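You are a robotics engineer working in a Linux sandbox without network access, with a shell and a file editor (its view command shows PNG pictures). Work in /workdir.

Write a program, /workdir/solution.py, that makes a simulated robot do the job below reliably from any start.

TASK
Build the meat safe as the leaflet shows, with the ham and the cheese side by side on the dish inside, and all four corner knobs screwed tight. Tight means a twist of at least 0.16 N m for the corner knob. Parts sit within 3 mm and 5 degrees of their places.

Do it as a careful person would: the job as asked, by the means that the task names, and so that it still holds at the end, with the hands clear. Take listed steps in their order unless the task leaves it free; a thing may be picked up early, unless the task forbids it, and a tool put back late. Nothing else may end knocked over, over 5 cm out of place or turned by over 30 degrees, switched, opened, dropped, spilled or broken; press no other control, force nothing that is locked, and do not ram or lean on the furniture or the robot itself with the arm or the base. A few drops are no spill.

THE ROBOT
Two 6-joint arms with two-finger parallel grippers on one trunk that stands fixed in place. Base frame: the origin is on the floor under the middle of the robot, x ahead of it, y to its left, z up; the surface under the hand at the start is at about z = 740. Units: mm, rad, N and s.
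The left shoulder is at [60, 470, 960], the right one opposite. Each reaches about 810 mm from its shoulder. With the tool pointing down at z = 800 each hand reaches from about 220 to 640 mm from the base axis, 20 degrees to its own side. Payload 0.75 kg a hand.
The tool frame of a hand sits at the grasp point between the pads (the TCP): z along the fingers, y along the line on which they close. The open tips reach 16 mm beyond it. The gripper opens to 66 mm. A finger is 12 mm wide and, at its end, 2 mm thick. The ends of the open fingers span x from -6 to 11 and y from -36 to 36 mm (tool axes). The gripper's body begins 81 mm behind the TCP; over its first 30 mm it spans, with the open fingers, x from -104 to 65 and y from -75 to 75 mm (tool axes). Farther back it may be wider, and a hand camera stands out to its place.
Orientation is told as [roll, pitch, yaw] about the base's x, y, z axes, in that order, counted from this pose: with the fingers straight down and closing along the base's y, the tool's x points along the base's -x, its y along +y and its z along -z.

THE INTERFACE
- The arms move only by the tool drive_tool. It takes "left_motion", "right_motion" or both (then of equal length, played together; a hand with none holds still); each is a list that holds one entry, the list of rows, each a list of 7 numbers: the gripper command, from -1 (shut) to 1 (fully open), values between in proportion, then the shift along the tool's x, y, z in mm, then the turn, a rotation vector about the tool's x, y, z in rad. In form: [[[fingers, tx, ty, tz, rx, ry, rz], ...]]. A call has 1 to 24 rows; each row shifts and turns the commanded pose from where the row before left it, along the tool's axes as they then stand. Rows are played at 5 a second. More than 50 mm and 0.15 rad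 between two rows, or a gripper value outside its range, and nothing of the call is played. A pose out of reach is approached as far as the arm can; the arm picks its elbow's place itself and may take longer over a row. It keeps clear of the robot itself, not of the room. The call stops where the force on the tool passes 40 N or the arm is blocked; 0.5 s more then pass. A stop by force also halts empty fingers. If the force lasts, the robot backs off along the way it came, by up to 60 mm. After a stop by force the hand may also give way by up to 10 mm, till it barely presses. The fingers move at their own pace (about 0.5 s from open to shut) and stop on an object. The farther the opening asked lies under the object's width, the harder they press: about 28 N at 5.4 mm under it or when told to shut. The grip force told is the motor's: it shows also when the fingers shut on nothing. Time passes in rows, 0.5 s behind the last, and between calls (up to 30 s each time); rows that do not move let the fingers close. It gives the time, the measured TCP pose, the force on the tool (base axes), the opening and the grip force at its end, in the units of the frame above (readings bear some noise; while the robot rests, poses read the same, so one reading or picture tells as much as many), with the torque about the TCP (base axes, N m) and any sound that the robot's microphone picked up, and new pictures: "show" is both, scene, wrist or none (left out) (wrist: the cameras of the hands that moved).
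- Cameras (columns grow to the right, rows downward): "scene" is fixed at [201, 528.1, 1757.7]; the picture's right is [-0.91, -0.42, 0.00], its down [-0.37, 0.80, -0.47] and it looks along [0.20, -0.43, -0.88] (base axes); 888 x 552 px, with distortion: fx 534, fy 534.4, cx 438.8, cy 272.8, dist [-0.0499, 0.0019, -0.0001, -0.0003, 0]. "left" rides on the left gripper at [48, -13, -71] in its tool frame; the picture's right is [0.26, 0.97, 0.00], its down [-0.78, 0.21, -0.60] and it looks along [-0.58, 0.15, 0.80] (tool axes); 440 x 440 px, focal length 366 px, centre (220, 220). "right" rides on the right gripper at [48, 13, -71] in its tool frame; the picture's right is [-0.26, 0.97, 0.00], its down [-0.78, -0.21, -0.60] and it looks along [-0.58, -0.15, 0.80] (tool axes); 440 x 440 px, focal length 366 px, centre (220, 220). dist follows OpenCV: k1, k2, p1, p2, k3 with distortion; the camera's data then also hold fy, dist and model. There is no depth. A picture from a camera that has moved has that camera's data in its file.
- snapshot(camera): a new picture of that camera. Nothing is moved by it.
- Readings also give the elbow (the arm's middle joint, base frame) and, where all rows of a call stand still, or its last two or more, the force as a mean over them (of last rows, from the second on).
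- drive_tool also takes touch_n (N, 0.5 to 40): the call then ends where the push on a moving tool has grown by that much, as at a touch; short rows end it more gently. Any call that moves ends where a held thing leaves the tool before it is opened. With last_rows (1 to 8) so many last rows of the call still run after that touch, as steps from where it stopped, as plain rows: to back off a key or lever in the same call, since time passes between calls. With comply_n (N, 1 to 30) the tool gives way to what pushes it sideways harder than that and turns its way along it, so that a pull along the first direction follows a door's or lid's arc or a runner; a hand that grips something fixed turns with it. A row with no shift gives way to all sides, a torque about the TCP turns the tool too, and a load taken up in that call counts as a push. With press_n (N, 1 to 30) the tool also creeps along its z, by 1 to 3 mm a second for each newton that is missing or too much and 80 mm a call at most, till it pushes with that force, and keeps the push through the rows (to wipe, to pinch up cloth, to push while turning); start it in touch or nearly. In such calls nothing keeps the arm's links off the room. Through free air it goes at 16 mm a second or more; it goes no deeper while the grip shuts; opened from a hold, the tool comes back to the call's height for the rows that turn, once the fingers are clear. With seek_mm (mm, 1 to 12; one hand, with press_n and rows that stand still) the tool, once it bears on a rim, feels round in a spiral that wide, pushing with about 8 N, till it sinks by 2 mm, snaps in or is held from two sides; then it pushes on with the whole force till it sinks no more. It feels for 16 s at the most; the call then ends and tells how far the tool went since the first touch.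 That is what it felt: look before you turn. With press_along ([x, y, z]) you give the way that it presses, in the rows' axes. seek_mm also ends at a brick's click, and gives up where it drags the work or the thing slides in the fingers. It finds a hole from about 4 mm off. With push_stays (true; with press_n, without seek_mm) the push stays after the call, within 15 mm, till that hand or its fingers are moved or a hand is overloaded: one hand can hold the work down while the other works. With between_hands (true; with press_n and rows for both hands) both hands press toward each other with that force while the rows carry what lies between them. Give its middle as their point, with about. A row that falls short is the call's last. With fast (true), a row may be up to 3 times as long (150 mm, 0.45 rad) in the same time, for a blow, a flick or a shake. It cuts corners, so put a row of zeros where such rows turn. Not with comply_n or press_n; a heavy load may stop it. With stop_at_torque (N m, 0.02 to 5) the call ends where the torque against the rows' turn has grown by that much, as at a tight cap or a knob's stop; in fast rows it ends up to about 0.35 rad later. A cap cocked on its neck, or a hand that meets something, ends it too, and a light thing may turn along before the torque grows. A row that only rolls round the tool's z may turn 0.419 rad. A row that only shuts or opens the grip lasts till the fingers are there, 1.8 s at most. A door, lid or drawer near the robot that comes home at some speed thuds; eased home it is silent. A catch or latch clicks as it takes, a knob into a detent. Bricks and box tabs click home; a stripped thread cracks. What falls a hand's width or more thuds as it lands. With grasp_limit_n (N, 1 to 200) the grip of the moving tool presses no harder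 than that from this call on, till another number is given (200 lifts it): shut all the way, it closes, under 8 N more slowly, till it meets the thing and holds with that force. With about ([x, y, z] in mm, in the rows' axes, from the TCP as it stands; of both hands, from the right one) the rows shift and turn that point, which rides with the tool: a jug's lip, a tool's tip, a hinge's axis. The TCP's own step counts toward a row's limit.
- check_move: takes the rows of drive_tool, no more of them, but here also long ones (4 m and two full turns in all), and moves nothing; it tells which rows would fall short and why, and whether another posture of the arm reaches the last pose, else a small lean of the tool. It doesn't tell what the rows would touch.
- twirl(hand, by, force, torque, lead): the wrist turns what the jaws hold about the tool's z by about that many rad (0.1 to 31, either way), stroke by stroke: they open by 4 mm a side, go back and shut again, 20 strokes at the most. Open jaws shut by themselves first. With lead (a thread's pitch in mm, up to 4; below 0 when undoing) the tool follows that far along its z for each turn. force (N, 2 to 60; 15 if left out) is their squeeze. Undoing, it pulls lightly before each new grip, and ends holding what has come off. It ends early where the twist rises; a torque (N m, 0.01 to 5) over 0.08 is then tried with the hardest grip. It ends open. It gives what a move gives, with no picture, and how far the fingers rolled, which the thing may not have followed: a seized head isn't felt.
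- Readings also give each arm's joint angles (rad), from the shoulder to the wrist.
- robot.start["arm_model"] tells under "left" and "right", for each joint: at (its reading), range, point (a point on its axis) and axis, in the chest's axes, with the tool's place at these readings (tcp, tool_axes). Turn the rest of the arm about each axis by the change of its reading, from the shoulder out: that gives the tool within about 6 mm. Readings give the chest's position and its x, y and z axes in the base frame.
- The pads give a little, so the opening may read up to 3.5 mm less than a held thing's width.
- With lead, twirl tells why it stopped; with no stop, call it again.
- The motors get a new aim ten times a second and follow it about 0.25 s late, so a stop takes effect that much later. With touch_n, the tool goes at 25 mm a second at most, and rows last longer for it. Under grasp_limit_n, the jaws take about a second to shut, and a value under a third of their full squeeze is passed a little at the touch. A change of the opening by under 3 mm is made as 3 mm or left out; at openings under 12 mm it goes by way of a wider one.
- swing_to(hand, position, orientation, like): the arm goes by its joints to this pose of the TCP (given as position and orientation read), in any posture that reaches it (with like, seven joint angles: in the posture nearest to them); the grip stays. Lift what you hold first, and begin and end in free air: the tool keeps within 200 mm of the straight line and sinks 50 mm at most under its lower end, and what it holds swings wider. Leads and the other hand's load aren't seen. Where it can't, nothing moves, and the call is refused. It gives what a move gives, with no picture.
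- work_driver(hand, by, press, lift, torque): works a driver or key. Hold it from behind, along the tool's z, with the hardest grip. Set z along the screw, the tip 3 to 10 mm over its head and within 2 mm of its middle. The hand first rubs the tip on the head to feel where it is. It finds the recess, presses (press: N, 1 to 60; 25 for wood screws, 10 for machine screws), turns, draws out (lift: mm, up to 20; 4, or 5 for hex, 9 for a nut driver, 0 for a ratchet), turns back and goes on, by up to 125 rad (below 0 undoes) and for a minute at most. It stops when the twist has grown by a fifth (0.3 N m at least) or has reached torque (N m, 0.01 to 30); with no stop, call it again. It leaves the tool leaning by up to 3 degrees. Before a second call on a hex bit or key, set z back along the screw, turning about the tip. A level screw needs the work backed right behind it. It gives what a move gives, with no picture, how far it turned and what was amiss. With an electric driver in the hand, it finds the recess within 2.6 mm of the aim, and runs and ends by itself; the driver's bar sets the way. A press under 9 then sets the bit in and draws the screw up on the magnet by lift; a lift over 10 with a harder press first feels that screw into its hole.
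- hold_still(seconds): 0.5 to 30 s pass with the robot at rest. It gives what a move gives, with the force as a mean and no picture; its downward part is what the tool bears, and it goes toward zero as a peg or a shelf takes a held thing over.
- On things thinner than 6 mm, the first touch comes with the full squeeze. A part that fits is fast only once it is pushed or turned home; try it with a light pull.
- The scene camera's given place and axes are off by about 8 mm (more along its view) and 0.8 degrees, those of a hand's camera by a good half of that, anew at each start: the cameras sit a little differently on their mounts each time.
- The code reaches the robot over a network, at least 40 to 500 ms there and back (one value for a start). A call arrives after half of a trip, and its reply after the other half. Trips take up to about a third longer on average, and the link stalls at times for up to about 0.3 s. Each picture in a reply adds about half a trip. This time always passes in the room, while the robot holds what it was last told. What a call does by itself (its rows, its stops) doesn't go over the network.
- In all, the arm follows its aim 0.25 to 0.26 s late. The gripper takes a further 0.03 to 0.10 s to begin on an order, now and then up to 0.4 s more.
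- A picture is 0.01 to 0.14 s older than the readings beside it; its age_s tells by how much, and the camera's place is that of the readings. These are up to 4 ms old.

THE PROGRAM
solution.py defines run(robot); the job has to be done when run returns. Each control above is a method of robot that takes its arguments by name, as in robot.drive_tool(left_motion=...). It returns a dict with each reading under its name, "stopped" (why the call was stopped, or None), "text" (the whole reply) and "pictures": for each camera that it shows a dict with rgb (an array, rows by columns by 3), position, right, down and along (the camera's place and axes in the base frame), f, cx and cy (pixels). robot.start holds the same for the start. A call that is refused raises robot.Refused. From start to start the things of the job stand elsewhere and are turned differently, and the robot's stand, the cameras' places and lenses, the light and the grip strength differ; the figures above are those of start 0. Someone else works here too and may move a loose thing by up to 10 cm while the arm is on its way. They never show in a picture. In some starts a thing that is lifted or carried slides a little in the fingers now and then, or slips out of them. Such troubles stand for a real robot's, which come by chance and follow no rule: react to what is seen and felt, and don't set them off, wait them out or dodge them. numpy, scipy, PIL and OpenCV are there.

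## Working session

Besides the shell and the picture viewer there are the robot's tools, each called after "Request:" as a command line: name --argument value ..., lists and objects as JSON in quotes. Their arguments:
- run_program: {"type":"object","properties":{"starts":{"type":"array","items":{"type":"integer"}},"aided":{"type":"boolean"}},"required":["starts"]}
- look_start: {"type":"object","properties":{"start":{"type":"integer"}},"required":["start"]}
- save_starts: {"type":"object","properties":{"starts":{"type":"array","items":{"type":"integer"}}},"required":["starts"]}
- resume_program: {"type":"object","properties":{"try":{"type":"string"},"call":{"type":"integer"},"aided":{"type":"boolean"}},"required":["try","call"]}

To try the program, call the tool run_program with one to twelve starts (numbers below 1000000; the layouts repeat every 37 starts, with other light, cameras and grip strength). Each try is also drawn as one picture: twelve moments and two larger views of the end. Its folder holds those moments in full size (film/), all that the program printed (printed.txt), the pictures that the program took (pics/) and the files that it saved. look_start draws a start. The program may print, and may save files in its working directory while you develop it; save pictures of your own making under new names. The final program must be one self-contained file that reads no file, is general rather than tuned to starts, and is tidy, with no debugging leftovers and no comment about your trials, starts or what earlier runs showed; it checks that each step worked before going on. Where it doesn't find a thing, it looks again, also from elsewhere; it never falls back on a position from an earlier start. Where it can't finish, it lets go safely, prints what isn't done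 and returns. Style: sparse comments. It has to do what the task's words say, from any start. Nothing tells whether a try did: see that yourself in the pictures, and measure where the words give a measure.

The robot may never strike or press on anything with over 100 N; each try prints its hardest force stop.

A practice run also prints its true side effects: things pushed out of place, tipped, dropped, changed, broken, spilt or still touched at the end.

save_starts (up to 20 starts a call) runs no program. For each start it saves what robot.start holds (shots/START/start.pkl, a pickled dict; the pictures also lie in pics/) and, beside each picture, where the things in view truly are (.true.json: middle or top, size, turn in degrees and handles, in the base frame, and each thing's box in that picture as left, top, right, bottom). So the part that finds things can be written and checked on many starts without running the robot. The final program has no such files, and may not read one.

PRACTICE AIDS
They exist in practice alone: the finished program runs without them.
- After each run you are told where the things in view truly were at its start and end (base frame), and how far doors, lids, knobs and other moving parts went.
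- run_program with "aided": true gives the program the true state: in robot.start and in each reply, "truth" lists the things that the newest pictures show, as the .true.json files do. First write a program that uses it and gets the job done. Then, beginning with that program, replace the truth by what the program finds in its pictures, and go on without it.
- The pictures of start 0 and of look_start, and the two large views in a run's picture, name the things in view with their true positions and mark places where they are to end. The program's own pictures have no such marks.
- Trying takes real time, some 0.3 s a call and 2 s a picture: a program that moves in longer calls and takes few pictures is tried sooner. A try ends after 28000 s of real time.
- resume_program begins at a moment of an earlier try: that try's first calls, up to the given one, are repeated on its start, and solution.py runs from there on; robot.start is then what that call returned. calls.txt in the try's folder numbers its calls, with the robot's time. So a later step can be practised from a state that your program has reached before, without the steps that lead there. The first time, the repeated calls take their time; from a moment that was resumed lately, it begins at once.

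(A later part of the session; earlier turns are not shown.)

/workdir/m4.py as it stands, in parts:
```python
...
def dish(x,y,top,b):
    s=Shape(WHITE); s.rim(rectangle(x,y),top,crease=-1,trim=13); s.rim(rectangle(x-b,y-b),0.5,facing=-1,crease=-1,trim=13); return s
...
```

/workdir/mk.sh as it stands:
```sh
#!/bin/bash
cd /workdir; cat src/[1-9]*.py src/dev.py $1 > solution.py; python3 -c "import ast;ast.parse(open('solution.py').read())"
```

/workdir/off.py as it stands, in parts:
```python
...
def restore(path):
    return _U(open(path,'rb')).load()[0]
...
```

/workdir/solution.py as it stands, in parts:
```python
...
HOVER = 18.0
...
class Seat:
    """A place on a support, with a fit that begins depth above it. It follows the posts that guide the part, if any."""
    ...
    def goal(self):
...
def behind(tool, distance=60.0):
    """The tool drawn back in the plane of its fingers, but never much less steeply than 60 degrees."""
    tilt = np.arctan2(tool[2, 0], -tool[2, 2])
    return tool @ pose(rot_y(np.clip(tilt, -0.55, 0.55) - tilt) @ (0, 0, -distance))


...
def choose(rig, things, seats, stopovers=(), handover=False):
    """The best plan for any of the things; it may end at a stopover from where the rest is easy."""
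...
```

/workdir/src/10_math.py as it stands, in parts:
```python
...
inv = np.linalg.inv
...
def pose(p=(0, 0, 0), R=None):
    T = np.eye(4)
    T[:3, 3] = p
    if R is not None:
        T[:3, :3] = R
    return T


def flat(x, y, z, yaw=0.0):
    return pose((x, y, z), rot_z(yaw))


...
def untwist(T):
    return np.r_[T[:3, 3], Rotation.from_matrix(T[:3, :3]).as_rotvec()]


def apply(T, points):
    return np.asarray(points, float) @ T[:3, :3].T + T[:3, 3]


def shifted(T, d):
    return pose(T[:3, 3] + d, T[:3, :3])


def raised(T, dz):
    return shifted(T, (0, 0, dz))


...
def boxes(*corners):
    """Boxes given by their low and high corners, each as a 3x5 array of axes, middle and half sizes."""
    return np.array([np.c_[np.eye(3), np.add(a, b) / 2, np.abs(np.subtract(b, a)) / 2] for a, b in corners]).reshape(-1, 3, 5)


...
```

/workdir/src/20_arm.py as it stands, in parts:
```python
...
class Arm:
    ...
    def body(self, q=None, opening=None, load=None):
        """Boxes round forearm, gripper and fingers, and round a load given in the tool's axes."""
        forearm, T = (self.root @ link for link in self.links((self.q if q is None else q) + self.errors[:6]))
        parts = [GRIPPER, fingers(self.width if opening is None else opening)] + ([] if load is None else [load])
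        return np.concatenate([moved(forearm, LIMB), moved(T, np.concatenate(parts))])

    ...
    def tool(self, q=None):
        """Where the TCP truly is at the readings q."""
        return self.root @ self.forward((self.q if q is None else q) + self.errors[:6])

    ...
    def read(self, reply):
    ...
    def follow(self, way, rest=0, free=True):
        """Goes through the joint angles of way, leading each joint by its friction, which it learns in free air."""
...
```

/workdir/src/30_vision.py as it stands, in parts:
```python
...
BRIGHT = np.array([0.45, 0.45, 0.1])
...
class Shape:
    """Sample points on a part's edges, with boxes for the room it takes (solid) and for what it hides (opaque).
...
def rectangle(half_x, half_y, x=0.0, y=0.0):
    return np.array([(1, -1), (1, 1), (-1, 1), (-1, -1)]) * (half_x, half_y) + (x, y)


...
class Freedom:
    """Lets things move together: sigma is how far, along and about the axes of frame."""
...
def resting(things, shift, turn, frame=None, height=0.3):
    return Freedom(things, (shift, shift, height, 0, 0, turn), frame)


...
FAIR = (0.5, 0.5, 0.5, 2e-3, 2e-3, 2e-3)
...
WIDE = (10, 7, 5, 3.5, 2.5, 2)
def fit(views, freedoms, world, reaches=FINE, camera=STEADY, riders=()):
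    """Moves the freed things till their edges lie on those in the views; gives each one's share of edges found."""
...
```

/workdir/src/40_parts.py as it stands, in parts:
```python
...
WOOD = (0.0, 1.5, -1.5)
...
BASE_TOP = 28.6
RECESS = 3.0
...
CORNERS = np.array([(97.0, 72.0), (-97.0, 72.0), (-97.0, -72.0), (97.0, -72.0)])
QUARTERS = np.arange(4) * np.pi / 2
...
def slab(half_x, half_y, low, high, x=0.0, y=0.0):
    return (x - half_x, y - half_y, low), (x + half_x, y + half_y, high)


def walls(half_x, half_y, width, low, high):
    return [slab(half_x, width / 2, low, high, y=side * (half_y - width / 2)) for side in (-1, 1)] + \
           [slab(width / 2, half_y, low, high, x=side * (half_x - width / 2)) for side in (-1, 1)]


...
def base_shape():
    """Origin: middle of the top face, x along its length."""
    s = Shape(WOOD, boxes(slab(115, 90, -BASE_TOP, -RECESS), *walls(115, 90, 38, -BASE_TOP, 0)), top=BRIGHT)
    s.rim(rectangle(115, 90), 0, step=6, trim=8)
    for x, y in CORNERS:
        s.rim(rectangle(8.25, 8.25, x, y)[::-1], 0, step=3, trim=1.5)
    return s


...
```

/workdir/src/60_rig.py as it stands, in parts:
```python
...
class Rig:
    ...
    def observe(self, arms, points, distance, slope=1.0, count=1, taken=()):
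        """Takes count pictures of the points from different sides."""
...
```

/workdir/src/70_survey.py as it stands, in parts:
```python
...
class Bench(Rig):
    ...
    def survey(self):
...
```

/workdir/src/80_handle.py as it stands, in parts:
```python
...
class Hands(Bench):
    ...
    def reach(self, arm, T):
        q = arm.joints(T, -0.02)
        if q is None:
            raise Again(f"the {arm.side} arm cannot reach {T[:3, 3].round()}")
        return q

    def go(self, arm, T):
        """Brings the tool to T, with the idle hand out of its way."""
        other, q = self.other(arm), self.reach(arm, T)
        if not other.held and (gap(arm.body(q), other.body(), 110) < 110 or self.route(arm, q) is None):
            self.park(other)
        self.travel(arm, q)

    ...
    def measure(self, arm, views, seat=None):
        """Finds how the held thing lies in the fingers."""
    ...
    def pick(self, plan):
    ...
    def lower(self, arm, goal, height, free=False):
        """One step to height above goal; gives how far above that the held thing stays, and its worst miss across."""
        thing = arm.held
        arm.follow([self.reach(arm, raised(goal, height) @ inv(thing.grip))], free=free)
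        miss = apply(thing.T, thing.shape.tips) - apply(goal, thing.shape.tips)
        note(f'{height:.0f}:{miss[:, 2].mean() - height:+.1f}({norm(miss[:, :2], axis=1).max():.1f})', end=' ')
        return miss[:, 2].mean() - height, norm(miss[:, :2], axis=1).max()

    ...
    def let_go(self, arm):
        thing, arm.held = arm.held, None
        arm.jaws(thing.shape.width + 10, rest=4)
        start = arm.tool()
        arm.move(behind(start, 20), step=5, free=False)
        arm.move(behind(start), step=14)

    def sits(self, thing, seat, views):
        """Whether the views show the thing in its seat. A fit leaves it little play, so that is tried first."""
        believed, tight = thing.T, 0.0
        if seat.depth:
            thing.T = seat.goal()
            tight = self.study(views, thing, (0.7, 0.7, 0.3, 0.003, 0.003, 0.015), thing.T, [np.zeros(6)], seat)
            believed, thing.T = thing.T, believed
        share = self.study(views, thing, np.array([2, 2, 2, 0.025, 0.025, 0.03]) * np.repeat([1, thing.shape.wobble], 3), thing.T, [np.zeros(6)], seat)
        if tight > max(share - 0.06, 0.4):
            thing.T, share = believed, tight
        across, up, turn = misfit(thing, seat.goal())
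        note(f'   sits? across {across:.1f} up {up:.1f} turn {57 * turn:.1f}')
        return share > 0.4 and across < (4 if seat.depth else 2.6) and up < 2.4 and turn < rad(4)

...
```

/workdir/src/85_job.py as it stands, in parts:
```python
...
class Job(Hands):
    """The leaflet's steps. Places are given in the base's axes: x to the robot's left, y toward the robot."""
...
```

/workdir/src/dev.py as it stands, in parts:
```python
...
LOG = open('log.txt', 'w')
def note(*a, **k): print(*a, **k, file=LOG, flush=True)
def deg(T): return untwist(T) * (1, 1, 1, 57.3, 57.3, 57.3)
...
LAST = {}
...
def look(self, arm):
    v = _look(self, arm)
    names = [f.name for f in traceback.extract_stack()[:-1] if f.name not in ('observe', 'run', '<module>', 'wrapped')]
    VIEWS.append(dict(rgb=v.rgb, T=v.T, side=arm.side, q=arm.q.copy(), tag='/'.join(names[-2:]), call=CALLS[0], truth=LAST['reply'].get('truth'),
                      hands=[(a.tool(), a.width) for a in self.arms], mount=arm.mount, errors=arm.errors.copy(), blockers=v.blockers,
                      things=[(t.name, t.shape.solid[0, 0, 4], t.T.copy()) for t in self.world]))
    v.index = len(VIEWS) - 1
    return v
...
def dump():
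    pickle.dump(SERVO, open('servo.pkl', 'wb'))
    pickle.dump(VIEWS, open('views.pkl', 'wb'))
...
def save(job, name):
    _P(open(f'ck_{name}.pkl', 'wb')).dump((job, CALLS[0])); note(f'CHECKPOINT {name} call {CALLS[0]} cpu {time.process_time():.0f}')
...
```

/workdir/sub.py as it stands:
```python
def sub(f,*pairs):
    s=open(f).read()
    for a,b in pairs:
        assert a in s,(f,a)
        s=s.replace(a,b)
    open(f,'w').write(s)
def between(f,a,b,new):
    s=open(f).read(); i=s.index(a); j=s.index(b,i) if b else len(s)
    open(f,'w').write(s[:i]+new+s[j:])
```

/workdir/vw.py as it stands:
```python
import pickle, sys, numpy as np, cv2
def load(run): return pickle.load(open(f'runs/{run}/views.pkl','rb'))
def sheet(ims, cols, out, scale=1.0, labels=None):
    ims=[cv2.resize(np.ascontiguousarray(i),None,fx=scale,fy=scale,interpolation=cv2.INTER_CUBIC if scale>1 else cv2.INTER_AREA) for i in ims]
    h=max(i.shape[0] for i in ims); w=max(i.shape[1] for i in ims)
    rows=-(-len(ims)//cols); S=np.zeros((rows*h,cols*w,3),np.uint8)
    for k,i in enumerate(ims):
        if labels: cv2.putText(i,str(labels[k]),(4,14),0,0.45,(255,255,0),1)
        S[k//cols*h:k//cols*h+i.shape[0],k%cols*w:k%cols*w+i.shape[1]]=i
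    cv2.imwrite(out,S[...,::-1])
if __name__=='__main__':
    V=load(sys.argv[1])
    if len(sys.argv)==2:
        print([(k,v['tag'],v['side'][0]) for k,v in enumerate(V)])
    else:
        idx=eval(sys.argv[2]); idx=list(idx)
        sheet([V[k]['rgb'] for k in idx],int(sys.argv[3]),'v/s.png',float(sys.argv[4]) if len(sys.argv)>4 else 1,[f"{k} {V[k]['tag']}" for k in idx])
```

View /workdir/v/s.png

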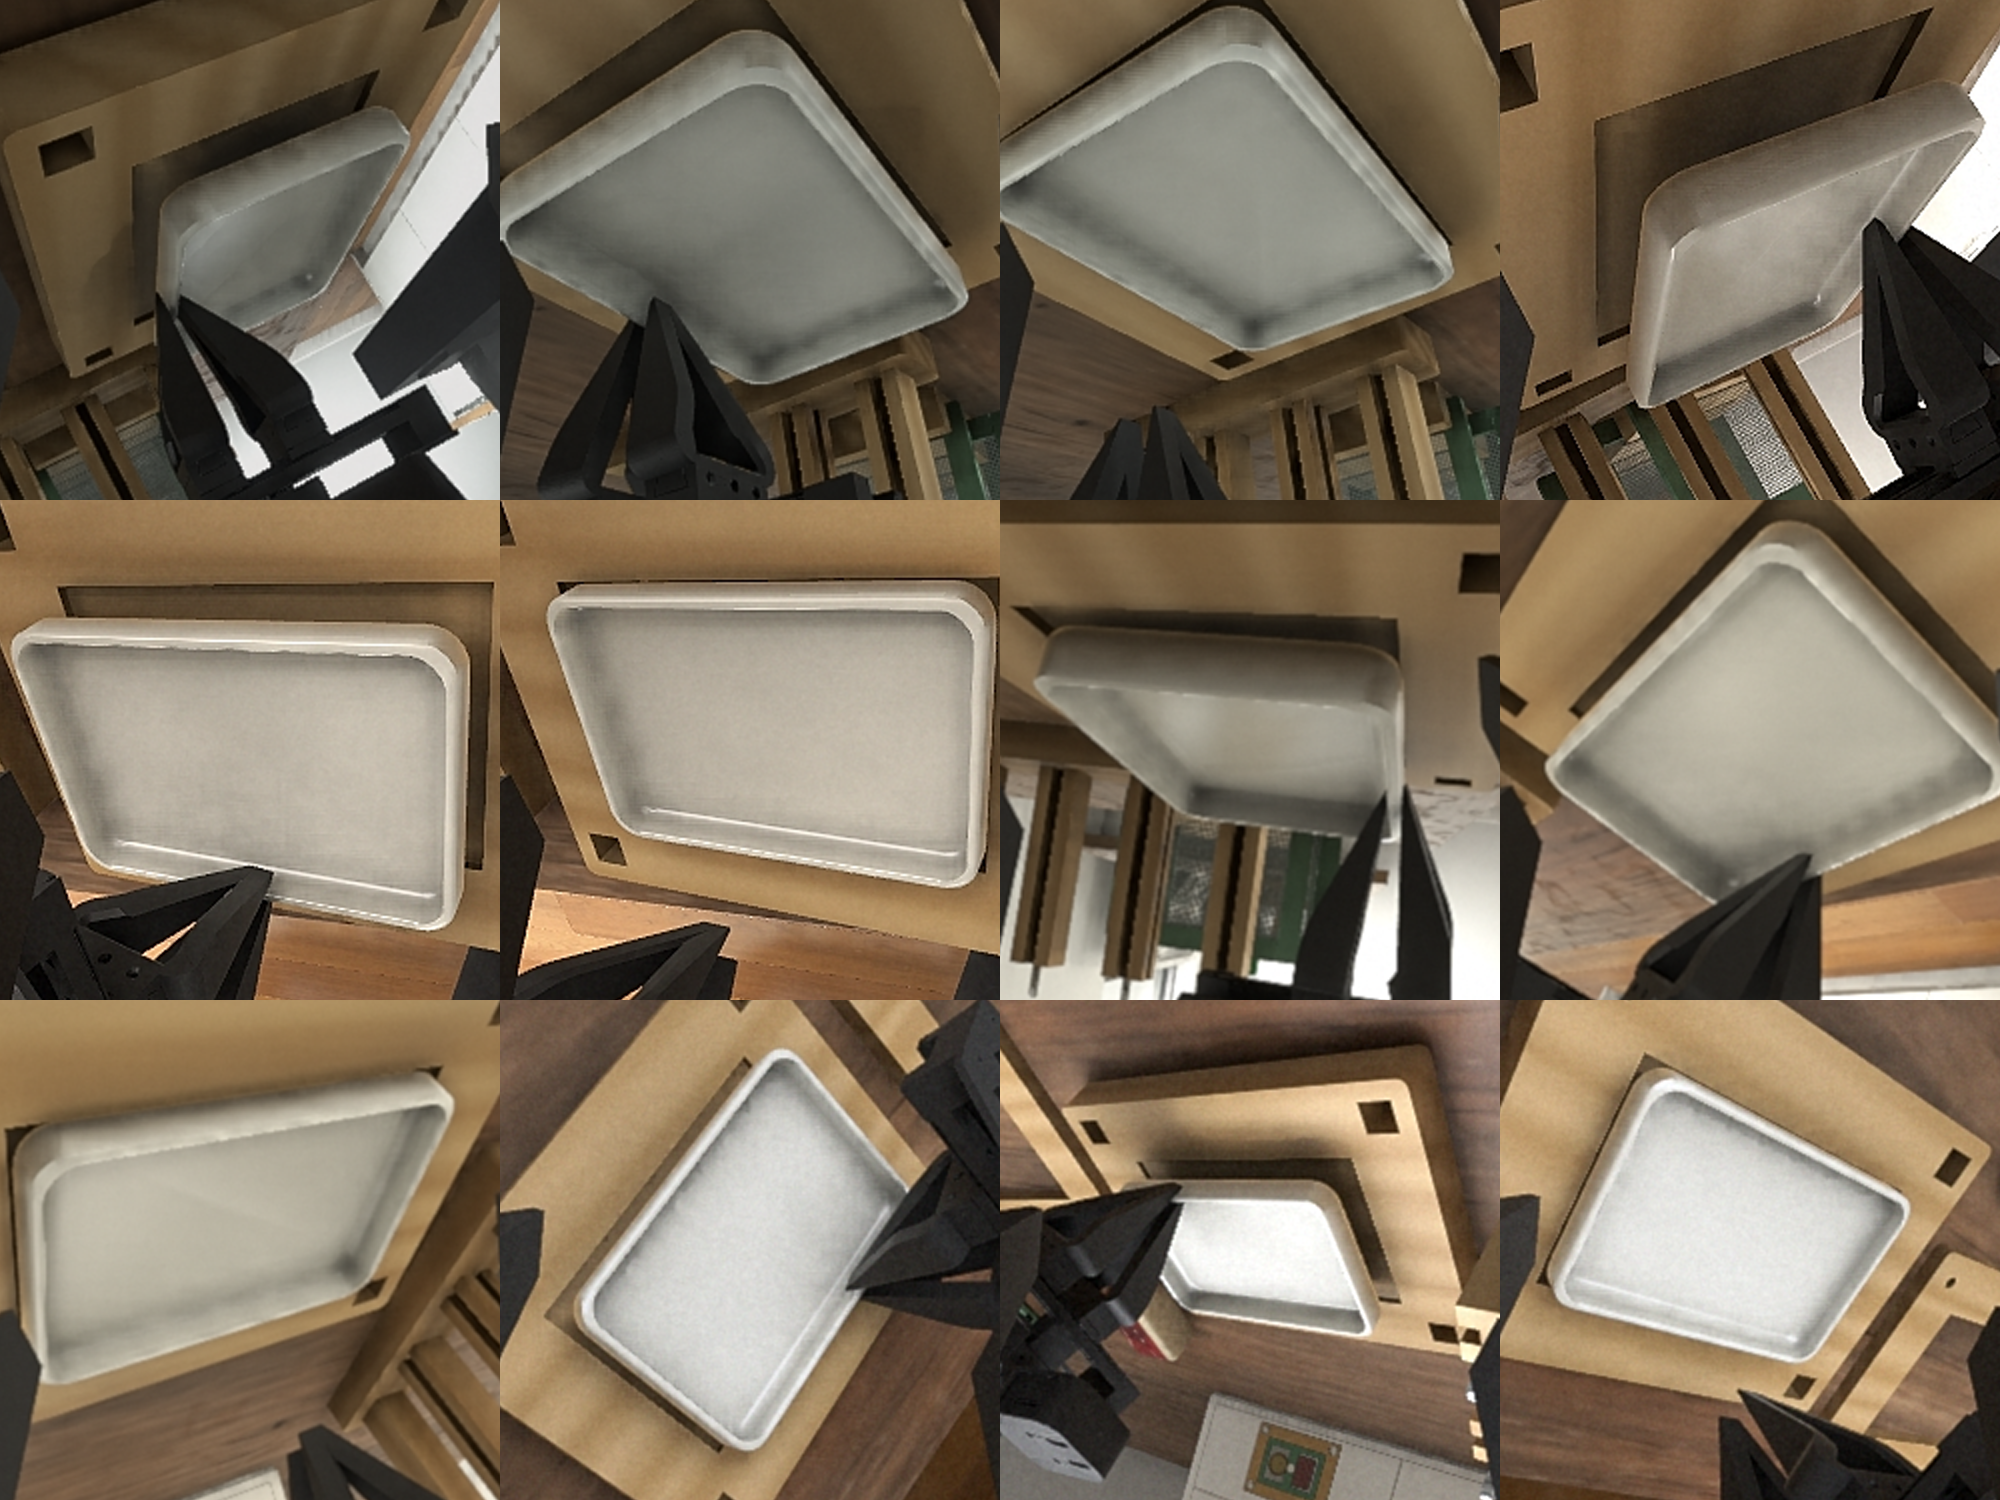

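```bash
cd /workdir; cp -r src src_bak4; python3 - <<'E'
from sub import *
sub('src/40_parts.py',
('''    s = Shape(WOOD, boxes(slab(115, 90, -BASE_TOP, -RECESS), *walls(115, 90, 38, -BASE_TOP, 0)), top=BRIGHT)
    s.rim(rectangle(115, 90), 0, step=6, trim=8)
    for x, y in CORNERS:
        s.rim(rectangle(8.25''','''    body = [slab(115, 90, -BASE_TOP, -RECESS), *walls(115, 90, 38, -BASE_TOP, 0)]
    mouth = slab(79, 54, -RECESS, 6)  # Edges in here would be taken for those of the recess.
    s = Shape(WOOD, boxes(*body), boxes(*body, mouth), top=BRIGHT)
    s.rim(rectangle(115, 90), 0, step=6, trim=8)
    for x, y in CORNERS:
        s.rim(rectangle(8.25'''))
E
cat > exp12.py <<'E'

def truth_of(name):
    t = LAST['reply'].get('truth') or []
    return next((x for x in t if name in x['name']), None)
def rel():
    d, b = truth_of('dish'), truth_of('base')
    if not d: return None
    return d['centre'], d['yaw'], d['tilt'], b and b['centre'], b and b['yaw']

def slide_in(self, arm, goal, depth, flip):
    thing = arm.held
    grip = apply(inv(thing.T), arm.tool()[:3, 3])[:2]
    corner = goal[:3, :2] @ np.where(np.abs(grip) > 12, np.sign(grip), flip)
    start = shifted(goal, -2.2 * corner)
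    self.lower(arm, start, depth + 9, free=True)
    for step in range(9):
        short, across = self.lower(arm, start, depth + max(4, 6 - step), free=True)
        if step and across < 0.9 + 0.1 * step: break
    self.lower(arm, start, 0)
    note('| drag', end=' ')
    for k in range(1, 8):
        arm.follow([self.reach(arm, raised(shifted(start, 1.5 * k * corner), 0) @ inv(thing.grip))], free=False)
        off = untwist(inv(goal) @ thing.T)
        got = off[:2] * (goal[:3, :2].T @ corner)
        note(np.r_[got, off[2]].round(1), end=' ')
        if got.min() > 0.8: break
    note(arm.force, 'rot', off[3:] * 57.3)

def run(robot):
    LAST['robot'] = robot
    j = Job(robot)
    try:
        j.survey()
        seats = [Seat(j.base, flat(0, 0, -RECESS, a), RECESS) for a in QUARTERS[::2]]
        for trial in range(7):
            plan = choose(j, [j.dish], seats)
            arm, other, seat, thing = plan.arm, j.other(plan.arm), plan.seat, j.dish
            note('TRIAL', trial, arm.side, plan.grasp.pose[:3, 3])
            j.pick(plan)
            j.go(arm, raised(seat.goal(), seat.depth + HOVER) @ inv(thing.grip))
            last = seat.goal() @ inv(thing.grip)
            arm.reserved = np.concatenate([arm.body(j.reach(arm, T), thing.shape.opening) for T in (last, behind(last))])
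            tips = thing.shape.tips
            points = np.vstack([apply(thing.T, tips), apply(raised(seat.goal(), 8), tips)])
            watched = j.observe([other], points, 170 + 0.6 * np.ptp(points, axis=0).max(), 0.6, 2)
            j.measure(arm, watched + [j.look(arm)], seat)
            slide_in(j, arm, seat.goal(), seat.depth, (-1) ** trial)
            j.sits(thing, seat, [j.look(other), j.look(arm)])
            j.let_go(arm)
            arm.reserved, thing.on = boxes(), seat.support
            views = [j.look(arm), j.look(other)]
            T = thing.T
            j.sits(thing, seat, views)
            rim = apply(thing.T, tips + (0, 0, 18))
            views += j.observe(j.arms, rim, 260, 1.5)
            note('TRUTH', rel())
            views += j.observe(j.arms, rim, 260, 0.55, 2, views)
            thing.T = T
            j.sits(thing, seat, views)
            note('   fitted', deg(inv(seat.goal()) @ thing.T))
            save(j, f't{trial}')
    except Failed as e: print('FAILED', e); traceback.print_exc(file=LOG); LOG.flush()
    finally: dump()
E
./mk.sh exp12.py
```

```text
(no output)
```

Request:
run_program --starts '[9,22,17]' --aided true

```text
start 9: the program ran to its end; ended at 924 s after 425 calls; force stops 0; side effects: none; picture: runs/031_start9/film.png
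truly, at the start (base frame, mm): safe base middle [479.0, -91.0, 754.0], turned -85.0 degrees; larder dish middle [663.0, -66.0, 749.0], turned 99.0 degrees; piece of ham middle [612.0, -271.0, 759.0], turned 96.0 degrees; small cheese middle [610.0, -367.0, 758.0], turned -3.0 degrees; corner post middle [388.0, 97.0, 829.0], turned -92.0 degrees; corner post middle [448.0, 96.0, 829.0], turned 178.0 degrees; corner post middle [508.0, 94.0, 829.0], turned -92.0 degrees; corner post middle [568.0, 93.0, 829.0], turned -2.0 degrees; long mesh panel middle [484.0, 326.0, 810.0], turned -17.0 degrees; short mesh panel middle [470.0, 280.0, 810.0], turned -17.0 degrees; long mesh panel middle [456.0, 234.0, 810.0], turned -17.0 degrees; short mesh panel middle [443.0, 188.0, 810.0], turned -17.0 degrees; top frame middle [448.0, -369.0, 746.0], turned -83.0 degrees; mesh lid middle [679.0, -573.0, 759.0], turned -78.0 degrees; corner knob middle [381.0, -529.0, 750.0], turned 66.0 degrees; corner knob middle [527.0, -666.0, 750.0], turned 56.0 degrees
truly, at the end (base frame, mm): safe base middle [468.0, -97.0, 754.0], turned -85.0 degrees; larder dish middle [467.0, -97.0, 774.0], turned 95.0 degrees; piece of ham middle [612.0, -271.0, 759.0], turned 96.0 degrees; small cheese middle [610.0, -367.0, 758.0], turned -3.0 degrees; corner post middle [388.0, 97.0, 829.0], turned -92.0 degrees; corner post middle [448.0, 96.0, 829.0], turned 178.0 degrees; corner post middle [508.0, 94.0, 829.0], turned -92.0 degrees; corner post middle [568.0, 93.0, 829.0], turned -2.0 degrees; long mesh panel middle [484.0, 326.0, 810.0], turned -17.0 degrees; short mesh panel middle [470.0, 280.0, 810.0], turned -17.0 degrees; long mesh panel middle [456.0, 234.0, 810.0], turned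 -17.0 degrees; short mesh panel middle [443.0, 188.0, 810.0], turned -17.0 degrees; top frame middle [448.0, -369.0, 746.0], turned -83.0 degrees; mesh lid middle [679.0, -573.0, 759.0], turned -78.0 degrees; corner knob middle [381.0, -529.0, 750.0], turned 66.0 degrees; corner knob middle [527.0, -666.0, 750.0], turned 56.0 degrees

start 22: the program ran to its end; ended at 777 s after 446 calls; force stops 0; side effects: none; picture: runs/031_start22/film.png
truly, at the start (base frame, mm): safe base middle [376.0, 104.0, 754.0], turned -93.0 degrees; larder dish middle [554.0, 130.0, 749.0], turned -92.0 degrees; piece of ham middle [568.0, -63.0, 759.0], turned -93.0 degrees; small cheese middle [546.0, -204.0, 758.0], turned 2.0 degrees; corner post middle [415.0, 292.0, 829.0], turned -90.0 degrees; corner post middle [475.0, 293.0, 829.0], turned -180.0 degrees; corner post middle [535.0, 293.0, 829.0], turned -90.0 degrees; corner post middle [595.0, 293.0, 829.0], turned 0.0 degrees; long mesh panel middle [484.0, 542.0, 810.0], turned -4.0 degrees; short mesh panel middle [480.0, 494.0, 810.0], turned -4.0 degrees; long mesh panel middle [477.0, 446.0, 810.0], turned -4.0 degrees; short mesh panel middle [474.0, 398.0, 810.0], turned -4.0 degrees; top frame middle [391.0, -168.0, 746.0], turned -93.0 degrees; mesh lid middle [643.0, -363.0, 759.0], turned 81.0 degrees; corner knob middle [382.0, -337.0, 750.0], turned 169.0 degrees; corner knob middle [330.0, -494.0, 750.0], turned -124.0 degrees
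truly, at the end (base frame, mm): safe base middle [379.0, 103.0, 754.0], turned -93.0 degrees; larder dish middle [380.0, 103.0, 774.0], turned -93.0 degrees; piece of ham middle [568.0, -63.0, 759.0], turned -93.0 degrees; small cheese middle [546.0, -204.0, 758.0], turned 2.0 degrees; corner post middle [415.0, 292.0, 829.0], turned -90.0 degrees; corner post middle [475.0, 293.0, 829.0], turned -180.0 degrees; corner post middle [535.0, 293.0, 829.0], turned -90.0 degrees; corner post middle [595.0, 293.0, 829.0], turned 0.0 degrees; long mesh panel middle [484.0, 542.0, 810.0], turned -4.0 degrees; short mesh panel middle [480.0, 494.0, 810.0], turned -4.0 degrees; long mesh panel middle [477.0, 446.0, 810.0], turned -4.0 degrees; short mesh panel middle [474.0, 398.0, 810.0], turned -4.0 degrees; top frame middle [391.0, -168.0, 746.0], turned -93.0 degrees; mesh lid middle [643.0, -363.0, 759.0], turned 81.0 degrees; corner knob middle [382.0, -337.0, 750.0], turned 169.0 degrees; corner knob middle [330.0, -494.0, 750.0], turned -124.0 degrees

start 17: the program ran to its end; ended at 779 s after 428 calls; force stops 0; side effects: none; picture: runs/031_start17/film.png
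truly, at the start (base frame, mm): safe base middle [431.0, 105.0, 754.0], turned -83.0 degrees; larder dish middle [629.0, 106.0, 749.0], turned -87.0 degrees; piece of ham middle [662.0, -39.0, 759.0], turned 16.0 degrees; small cheese middle [571.0, -80.0, 758.0], turned -86.0 degrees; corner post middle [455.0, 300.0, 829.0], turned -87.0 degrees; corner post middle [515.0, 303.0, 829.0], turned -177.0 degrees; corner post middle [575.0, 306.0, 829.0], turned -87.0 degrees; corner post middle [635.0, 309.0, 829.0], turned 3.0 degrees; long mesh panel middle [491.0, 538.0, 810.0], turned -4.0 degrees; short mesh panel middle [488.0, 490.0, 810.0], turned -4.0 degrees; long mesh panel middle [484.0, 442.0, 810.0], turned -4.0 degrees; short mesh panel middle [480.0, 394.0, 810.0], turned -4.0 degrees; top frame middle [422.0, -167.0, 746.0], turned -96.0 degrees; mesh lid middle [708.0, -283.0, 759.0], turned -110.0 degrees; corner knob middle [440.0, -382.0, 750.0], turned 160.0 degrees; corner knob middle [411.0, -457.0, 750.0], turned -32.0 degrees
truly, at the end (base frame, mm): safe base middle [431.0, 105.0, 754.0], turned -84.0 degrees; larder dish middle [430.0, 105.0, 774.0], turned 96.0 degrees; piece of ham middle [662.0, -39.0, 759.0], turned 16.0 degrees; small cheese middle [571.0, -80.0, 758.0], turned -86.0 degrees; corner post middle [455.0, 300.0, 829.0], turned -87.0 degrees; corner post middle [515.0, 303.0, 829.0], turned -177.0 degrees; corner post middle [575.0, 306.0, 829.0], turned -87.0 degrees; corner post middle [635.0, 309.0, 829.0], turned 3.0 degrees; long mesh panel middle [491.0, 538.0, 810.0], turned -4.0 degrees; short mesh panel middle [488.0, 490.0, 810.0], turned -4.0 degrees; long mesh panel middle [484.0, 442.0, 810.0], turned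 -4.0 degrees; short mesh panel middle [480.0, 394.0, 810.0], turned -4.0 degrees; top frame middle [422.0, -167.0, 746.0], turned -96.0 degrees; mesh lid middle [708.0, -283.0, 759.0], turned -110.0 degrees; corner knob middle [440.0, -382.0, 750.0], turned 160.0 degrees; corner knob middle [411.0, -457.0, 750.0], turned -32.0 degrees
```

```bash
cd /workdir; for s in 9 22 17; do echo == $s; grep "TRIAL\|drag\|sits\|TRUTH\|fitted" runs/031_start$s/log.txt | sed -E 's/^.* (0:[^ ]+ \| drag)/\1/' | tr -s ' ' | awk '/TRIAL/{printf "\n"} {printf "%s ; ", $0}' | sed 's/sits? across/A/g' | cut -c1-520; done
```

```text
== 9

TRIAL 0 right [-73.5 22.5 23. ] ; 0:+3.0(1.5) | drag [-3.5 -2.5 2.5] [-2.5 -1.5 2.9] [1.1 0.5 0.8] [0.9 1. 1.5] [ 7. 4. -4.3] rot [-0.32 -0.34 0.15] ;  A 1.0 up 0.4 turn 0.3 ;  A 0.4 up -0.2 turn 0.1 ; TRUTH ([478.0, -92.0, 774.0], 95.0, 0, [479.0, -92.0, 754.0], -85.0) ;  A 0.6 up -0.4 turn 0.2 ;  fitted [-0.4 0.49 -0.56 -0.15 -0.01 0.04] ; 
TRIAL 1 right [ 0. 48.5 23. ] ; 0:+4.1(2.2) | drag [-4.1 -3.4 3.4] [-1.5 -1.5 3.6] [0.7 0.7 2.3] [1.2 1.2 2.8] [ 7.1 7.3 -1.3] rot [-0.62 -0.44 -0.05] ;  A 1.6 up 5.3 turn 1.3 ;  A 0.7 up 0.1 turn 0.2 ; TRUTH ([477.0, -93.0, 774.0], 95.0, 0, [478.0, -92.0, 754.0], -85.0) ;  A 0.9 up -0.3 turn 0.2 ;  fitted [-0.75 0.56 -0.4 -0.18 -0.01 -0.03] ; 
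TRIAL 2 right [ 0. 48.5 23. ] ; 0:+3.9(0.2) | drag [-1. -3.4 3.4] [ 0.5 -2.8 1.2] [ 0.4 -2.4 1.1] [ 0.1 -1.8 1.2] [ 0.1 -1. 1. ] [-0. -0.5 1.1] [-0.1 0.1 1. ] [ 5.5 0.1 -2.8] rot [-0.12 -0.04 -1.08] ;  A 0.5 up 4.2 turn 0.9 ;  A 0.8 up 0.2 turn 0.3 ; TRUTH ([474.0, -93.0, 774.0], 95.0, 0, [475.0, -93.0, 754.0], -85.0) ;  A 0.6 up -0.3 turn 0.2 ;  fitted [ 0.11 0.64 -0.46 -0.19 0.01 0.02] ; 
TRIAL 3 right [ 0. 48.5 23. ] ; 0:+3.8(1.3) | drag [-4. -3.8 3.5] [-1.3 -1.6 3.6] [0.6 0.4 2.4] [0.6 0.6 2.5] [1.6 2.4 2.2] [ 6.7 8. -2.4] rot [-0.48 -0.55 0.01] ;  A 2.8 up 0.4 turn 1.2 ;  A 0.6 up 0.1 turn 0.2 ; TRUTH ([472.0, -96.0, 774.0], 95.0, 0, [472.0, -95.0, 754.0], -85.0) ;  A 0.6 up -0.2 turn 0.2 ;  fitted [-0.5 0.39 -0.32 -0.16 0.02 -0.03] ; 
TRIAL 4 right [ 0. 48.5 23. ] ; 0:+4.4(2.1) | drag [-0.8 -3.6 4.1] [-0.8 -3.5 4.1] [-0.9 -3.4 4. ] [-0.5 -1.3 3.5] [ 1.1 -0.1 2.7] [1.2 0. 2.6] [0.9 0.2 2.5] [ 3.1 -1.2 3. ] rot [-0.52 0.02 -1.09] ;  A 1.0 up 2.9 turn 1.2 ;  A 0.8 up -0.2 turn 0.1 ; TRUTH ([470.0, -96.0, 774.0], 95.0, 0, [471.0, -96.0, 754.0], -85.0) ;  A 0.7 up -0.4 turn 0.1 ;  fitted [ 0.34 0.57 -0.57 0.02 -0.1 0. ] ; 
TRIAL 5 right [ 0. 48.5 23. ] ; 0:+2.7(1.4) | drag [-2.7 -3.2 2.1] [-0.6 -1. 1.9] [ 0.5 -0.2 2.1] [1.1 1.8 2.3] [ 6.2 7.5 -3.7] rot [-0.51 -0.63 -0.15] ;  A 1.4 up 3.2 turn 0.6 ;  A 0.8 up 0.7 turn 0.5 ; TRUTH ([468.0, -97.0, 776.0], 96.0, 2, [469.0, -97.0, 754.0], -85.0) ;  A 0.9 up 1.2 turn 0.6 ;  fitted [-0.32 0.8 0.72 0.51 -0.09 0.36] ; 
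TRIAL 6 right [ 0. 48.5 23. ] ; 0:+3.0(1.4) | drag [-1.2 -3.2 3. ] [-1. -3.3 2.9] [-1.1 -3.2 2.7] [-1. -3.1 2.3] [ 0.1 -1.9 1.7] [-0.2 -0.9 0.7] [-0.2 -0.7 0.6] [4.5 0.5 3.4] rot [-0.49 -0.02 -0.81] ;  A 1.4 up 2.7 turn 1.8 ;  A 0.8 up -0.3 turn 0.2 ; TRUTH ([467.0, -97.0, 774.0], 95.0, 0, [468.0, -97.0, 754.0], -85.0) ;  A 0.7 up -0.4 turn 0.3 ;  fitted [-0.05 0.72 -0.6 -0.28 -0.01 0.02] ; 
== 22

TRIAL 0 left [ 0. 48.5 23. ] ; 0:+3.6(2.3) | drag [-0.9 -0.5 1.4] [0.1 0.6 1.3] [0.2 0.8 1.6] [1. 1.4 1.3] [-9.7 10.4 3.7] rot [-0.72 0.66 -0.07] ;  A 1.3 up 2.0 turn 0.7 ;  A 0.8 up -0.1 turn 0.2 ; TRUTH ([378.0, 103.0, 774.0], 87.0, 0, [377.0, 104.0, 754.0], -93.0) ;  A 0.9 up -0.1 turn 0.2 ;  fitted [ 0.62 0.61 -0.43 0.16 0.15 0.07] ; 
TRIAL 1 left [ 0. 48.5 23. ] ; 0:+3.9(0.5) | drag [-1.4 -2.3 3.6] [-0.9 -2.1 3.5] [ 0.3 -1. 2.2] [ 0.4 -1. 1.7] [ 0.2 -1. 1.8] [ 0.2 -0.9 1.9] [ 0.2 -0.8 1.9] [-0.8 7.2 2. ] rot [-0.29 -0.03 0.86] ;  A 1.7 up 5.6 turn 2.8 ;  A 1.0 up -0.2 turn 0.2 ; TRUTH ([376.0, 103.0, 774.0], -93.0, 0, [377.0, 103.0, 754.0], -93.0) ;  A 1.1 up 0.0 turn 0.2 ;  fitted [-0.53 0.96 -0.22 -0.16 -0.09 0.01] ; 
TRIAL 2 left [ 0. -48.5 23. ] ; 0:+2.8(1.4) | drag [-2.2 -1. 1.2] [-2. -1. 1.1] [-2.1 -0.5 2.2] [-1.7 0.2 1. ] [-1.7 0.2 1. ] [-1.6 0.1 1.1] [-1.2 0.4 1.2] [-2.3 -2.9 2.2] rot [ 0.14 0.33 -0.38] ;  A 1.7 up 2.9 turn 0.7 ;  A 1.0 up 0.1 turn 0.1 ; TRUTH ([378.0, 104.0, 774.0], -93.0, 0, [377.0, 103.0, 754.0], -93.0) ;  A 0.8 up -0.2 turn 0.1 ;  fitted [ 0.53 -0.66 -0.43 -0.03 -0.14 0.01] ; 
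TRIAL 3 left [ 0. -48.5 23. ] ; 0:+1.9(1.2) | drag [-1.4 -1.7 1.5] [-0.7 -0.7 1.2] [0. 0.7 0.2] [0.1 0.7 0.6] [0.9 1.7 0.2] [-8.4 10.8 3.1] rot [ 0.55 -0.7 0.03] ;  A 1.4 up 0.1 turn 0.2 ;  A 0.8 up -0.1 turn 0.2 ; TRUTH ([379.0, 102.0, 774.0], -94.0, 0, [379.0, 103.0, 754.0], -93.0) ;  A 1.0 up -0.3 turn 0.1 ;  fitted [-0.74 -0.64 -0.45 -0.03 -0.1 0.07] ; 
TRIAL 4 left [ 0. -48.5 23. ] ; 0:+3.3(0.6) | drag [-1.5 -2.8 3.1] [ 0.4 -3. 2.7] [ 0.4 -2.9 2.7] [ 0. -1.7 2.6] [-0.1 -1.6 2.4] [-0.3 -1.5 1.3] [-0.7 -0.5 1.6] [-0.6 7.2 0. ] rot [0.17 0.26 1.32] ;  A 2.9 up 3.6 turn 1.8 ;  A 1.1 up -0.3 turn 0.1 ; TRUTH ([378.0, 102.0, 774.0], 86.0, 0, [379.0, 103.0, 754.0], -94.0) ;  A 0.9 up -0.1 turn 0.1 ;  fitted [ 0.51 -0.69 -0.27 0.14 -0.03 -0.02] ; 
TRIAL 5 left [ 0. 48.5 23. ] ; 0:+3.1(0.4) | drag [-1.9 -2.2 3.2] [-0.5 -1.3 2.1] [-0.5 -1.4 1.8] [-0.6 -1.3 1.8] [-0.7 -1.1 1.8] [-0.8 -1. 1.8] [-0.9 -1. 1.8] [-0.1 7.6 3. ] rot [-0.16 -0.21 1.11] ;  A 2.3 up 3.6 turn 1.2 ;  A 0.8 up -0.3 turn 0.1 ; TRUTH ([378.0, 102.0, 774.0], -93.0, 0, [379.0, 103.0, 754.0], -93.0) ;  A 0.8 up -0.2 turn 0.2 ;  fitted [-0.55 0.63 -0.42 -0.14 -0.07 0. ] ; 
TRIAL 6 left [ 0. -48.5 23. ] ; 0:+3.3(1.6) | drag [-3.4 -1.2 3.1] [-3.1 -1. 3.2] [0.2 1.1 2.3] [0.3 1.1 1.8] [0.4 0.9 1.1] [0.7 0.9 0.1] [0.6 0.9 0.2] [-1.6 -3.3 -1.9] rot [ 0.46 0.03 -0.52] ;  A 1.2 up 0.0 turn 0.1 ;  A 0.8 up 0.0 turn 0.0 ; TRUTH ([380.0, 103.0, 774.0], -93.0, 0, [379.0, 103.0, 754.0], -93.0) ;  A 0.8 up -0.3 turn 0.1 ;  fitted [ 0.44 -0.68 -0.38 0.02 -0.09 -0.01] ; 
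== 17

TRIAL 0 left [ 0. 48.5 23. ] ; 0:+3.8(2.6) | drag [-4.2 -3. 3.3] [-1.3 -1.3 3.4] [1.1 1. 1.5] [ 2.8 -4.7 -2.2] rot [-0.27 0.35 -0.02] ;  A 1.3 up 0.5 turn 0.5 ;  A 0.8 up -0.1 turn 0.1 ; TRUTH ([430.0, 106.0, 774.0], -83.0, 0, [431.0, 105.0, 754.0], -84.0) ;  A 1.1 up -0.3 turn 0.1 ;  fitted [ 0.79 0.82 -0.41 -0.08 -0.01 0.06] ; 
TRIAL 1 left [ 0. -48.5 23. ] ; 0:+3.7(1.1) | drag [ 0.2 -0.8 1.3] [ 0.8 -0.2 0.6] [0.8 0.2 0.5] [1.4 1.1 0.4] [-11.7 8.9 4.9] rot [ 0.73 -0.67 -0.01] ;  A 1.0 up 0.0 turn 0.5 ;  A 1.1 up -0.3 turn 0.2 ; TRUTH ([432.0, 105.0, 774.0], -84.0, 0, [431.0, 105.0, 754.0], -84.0) ;  A 0.8 up 0.1 turn 0.3 ;  fitted [-0.42 -0.63 -0.16 0.23 -0.05 -0.1 ] ; 
TRIAL 2 left [ 0. 48.5 23. ] ; 0:+2.8(2.1) | drag [ 0.3 -0.9 1.7] [0.9 0.3 0.3] [0.9 0.3 0.7] [1.5 1.3 0.5] [-9. 7.6 3.2] rot [-0.61 0.53 0.13] ;  A 0.2 up 0.1 turn 0.2 ;  A 0.8 up -0.3 turn 0.1 ; TRUTH ([433.0, 104.0, 774.0], 96.0, 0, [432.0, 105.0, 754.0], -84.0) ;  A 0.8 up -0.1 turn 0.1 ;  fitted [ 0.56 0.62 -0.22 -0.08 0.02 0.07] ; 
TRIAL 3 left [ 0. -48.5 23. ] ; 0:+4.0(0.7) | drag [-2.6 -2.5 2.6] [-1.2 -0.9 2.8] [0.6 1.2 1.8] [1.1 1.1 2.4] [ 3.8 -5.1 -1.5] rot [ 0.4 -0.44 0.06] ;  A 1.8 up 0.5 turn 0.9 ;  A 0.9 up -0.0 turn 0.1 ; TRUTH ([431.0, 106.0, 774.0], 96.0, 0, [432.0, 105.0, 754.0], -84.0) ;  A 1.0 up -0.3 turn 0.0 ;  fitted [-0.7 -0.73 -0.36 -0.02 -0. 0. ] ; 
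TRIAL 4 left [ 0. -48.5 23. ] ; 0:+3.1(1.1) | drag [-3.3 -1.5 2.9] [-2.7 -0.3 1.4] [-2.6 -0.2 1.3] [0.9 0.8 1.2] [1.1 0.7 0.8] [ 1.1 0.7 -0. ] [0.9 0.8 0.1] [ 1.4 -3.2 -3.3] rot [ 0.13 0.32 -0.35] ;  A 0.7 up 0.4 turn 0.6 ;  A 0.6 up -0.2 turn 0.1 ; TRUTH ([432.0, 106.0, 774.0], -84.0, 0, [431.0, 105.0, 754.0], -84.0) ;  A 1.0 up -0.1 turn 0.1 ;  fitted [ 0.7 -0.71 -0.2 0.1 -0.01 0.01] ; 
TRIAL 5 left [ 0. 48.5 23. ] ; 0:+3.0(2.3) | drag [-3.6 -0.7 2.9] [-2.9 -0.5 2. ] [-2.5 -0.6 2. ] [-1. 0.1 1.9] [-0.7 0.3 1.8] [-0.8 0.4 1.7] [-0.4 0.4 1.5] [ 0.1 -3.5 5.7] rot [-0.08 -0.4 -0.62] ;  A 1.8 up 3.3 turn 1.7 ;  A 0.7 up -0.4 turn 0.2 ; TRUTH ([432.0, 105.0, 774.0], 96.0, 0, [431.0, 105.0, 754.0], -84.0) ;  A 0.5 up -0.3 turn 0.1 ;  fitted [-0.05 0.54 -0.31 -0. 0.04 0.05] ; 
TRIAL 6 left [ 0. -48.5 23. ] ; 0:+4.5(1.0) | drag [-1.3 -2.3 3.8] [-1.3 -2.2 3.8] [-0.2 -1.5 2.9] [ 0. -1.1 2.5] [-0.1 -1.1 1.5] [-0.3 -1.2 1.5] [-0.4 -1.1 1.6] [-3.7 8. 3. ] rot [0.1 0.35 1.01] ;  A 2.2 up 4.4 turn 1.2 ;  A 0.7 up -0.2 turn 0.2 ; TRUTH ([430.0, 105.0, 774.0], 96.0, 0, [431.0, 105.0, 754.0], -84.0) ;  A 0.8 up 0.2 turn 0.2 ;  fitted [ 0.15 -0.75 -0.13 -0.04 0.21 -0.01] ; 
```

```bash
cd /workdir; ls runs/031_start9/film; python3 - <<'E'
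import cv2
im=cv2.imread('runs/031_start9/film.png'); print(im.shape)
h=im.shape[0]; cv2.imwrite('v/s.png', im[int(h*0.5):])
E
cat > e4.py <<'E'
from off import *
import re
for s in (9,22,17):
    run=f'031_start{s}'; V=views(run)
    L=open(f'runs/{run}/log.txt').read()
    sets=[eval(m) for m in re.findall(r'study dish (\[\d+, \d+, \d+, \d+, \d+\])',L)][::2]
    for k,idx in enumerate(sets):
        j=restore(f'runs/{run}/ck_t{k}.pkl'); out=[]
        b0,d0=j.base.T.copy(),j.dish.T.copy()
        for use in (idx,idx[:3],idx[:2]+idx[3:]):
            j.base.T=b0.copy(); j.dish.T=raised(d0,1)
            fs=[Freedom([j.dish],(2,2,2,.025,.025,.03)), resting([j.base,j.dish],1.5,.01,height=.1)]
            sh=fit([V[i] for i in use],fs,j.world,WIDE,FAIR)
            tips=apply(inv(j.base.T)@j.dish.T,j.dish.shape.tips)[:,2]+3
            out.append(f'{sh[0]:.2f} {tips.round(1)}')
        print(s,k,*out)
E
python3 e4.py
```

```text
00_0s.png
01_31s.png
02_66s.png
03_108s.png
04_143s.png
05_190s.png
06_257s.png
07_339s.png
08_430s.png
09_610s.png
10_760s.png
11_924s.png
(1000, 1280, 3)
9 0 1.00 [-0.4 -1.  -1.  -0.4] 1.00 [-0.9 -1.4 -1.  -0.5] 1.00 [-0.3 -0.9 -1.  -0.4]
9 1 1.00 [-0.2 -0.8 -0.9 -0.3] 1.00 [-0.2 -0.9 -1.  -0.2] 1.00 [-0.1 -0.8 -0.8 -0.1]
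9 2 1.00 [-0.2 -1.  -1.  -0.3] 1.00 [-0.2 -0.9 -1.  -0.3] 1.00 [-0.1 -1.1 -1.   0. ]
9 3 1.00 [-0.1 -0.6 -0.7 -0.1] 1.00 [-0.6 -2.  -0.7  0.7] 1.00 [-0.2 -0.3 -0.3 -0.3]
9 4 0.99 [-0.5 -0.4 -0.8 -0.8] 1.00 [-0.6 -1.2 -0.8 -0.2] 0.95 [-0.1 -0.4 -0.9 -0.6]
9 5 1.00 [ 0.   2.6  2.4 -0.2] 1.00 [-0.7  3.1  2.3 -1.4] 1.00 [0.1 2.4 2.4 0.1]
9 6 1.00 [-0.2 -1.3 -1.3 -0.2] 1.00 [-1.6 -1.8 -0.8 -0.5] 1.00 [ 0.1 -1.1 -1.5 -0.3]
22 0 1.00 [-1.2 -0.6 -0.  -0.6] 1.00 [-0.8 -0.1  0.3 -0.4] 1.00 [-1.  -0.6 -0.2 -0.7]
22 1 1.00 [ 0.2 -0.5 -0.8 -0.2] 1.00 [-0.  -0.4 -0.7 -0.2] 0.99 [ 0.2 -0.8 -0.9  0.2]
22 2 1.00 [-0.2 -0.4 -0.9 -0.7] 0.99 [ 0.4 -0.2 -0.9 -0.2] 0.99 [-0.4 -0.3 -0.8 -0.9]
22 3 1.00 [-0.3 -0.4 -0.8 -0.7] 1.00 [ 0.5 -0.4 -0.9 -0. ] 1.00 [-0.4 -0.3 -0.9 -1. ]
22 4 1.00 [-0.5 -0.1 -0.1 -0.6] 1.00 [-0.5 -0.6 -0.3 -0.2] 1.00 [-0.7  0.2 -0.  -0.9]
22 5 1.00 [-0.1 -0.6 -0.8 -0.4] 1.00 [-0.  -0.4 -0.8 -0.4] 1.00 [-0.3 -0.6 -0.6 -0.3]
22 6 1.00 [-0.3 -0.3 -0.6 -0.7] 1.00 [ 0.1 -0.1 -0.5 -0.3] 1.00 [-0.5 -0.2 -0.6 -0.8]
17 0 1.00 [-0.3 -0.6 -0.6 -0.3] 1.00 [-0.1 -0.2 -0.6 -0.5] 0.99 [-0.3 -0.6 -0.7 -0.4]
17 1 0.98 [-0.4  0.4  0.1 -0.6] 0.99 [-0.6 -0.4 -0.1 -0.4] 0.96 [-0.5  0.3  0.2 -0.6]
17 2 0.98 [-0.2 -0.4 -0.3 -0.1] 1.00 [ 0.1 -0.1 -0.6 -0.5] 0.96 [-0.2 -0.5 -0.3 -0.1]
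17 3 1.00 [-0.4 -0.4 -0.4 -0.4] 1.00 [-0.1 -0.9 -0.3  0.5] 0.99 [-0.6 -0.2 -0.3 -0.7]
17 4 0.98 [-0.3 -0.  -0.1 -0.4] 1.00 [-0.6 -0.5  0.  -0.1] 0.98 [-0.3  0.  -0.2 -0.5]
17 5 1.00 [-0.5 -0.4 -0.3 -0.3] 1.00 [-0.3 -0.3 -0.9 -0.8] 1.00 [-0.9 -0.1 -0.  -0.8]
17 6 0.98 [-0.5 -0.6  0.3  0.4] 1.00 [-0.6 -0.5 -0.2 -0.3] 0.97 [-0.3 -0.5  0.1  0.2]
```

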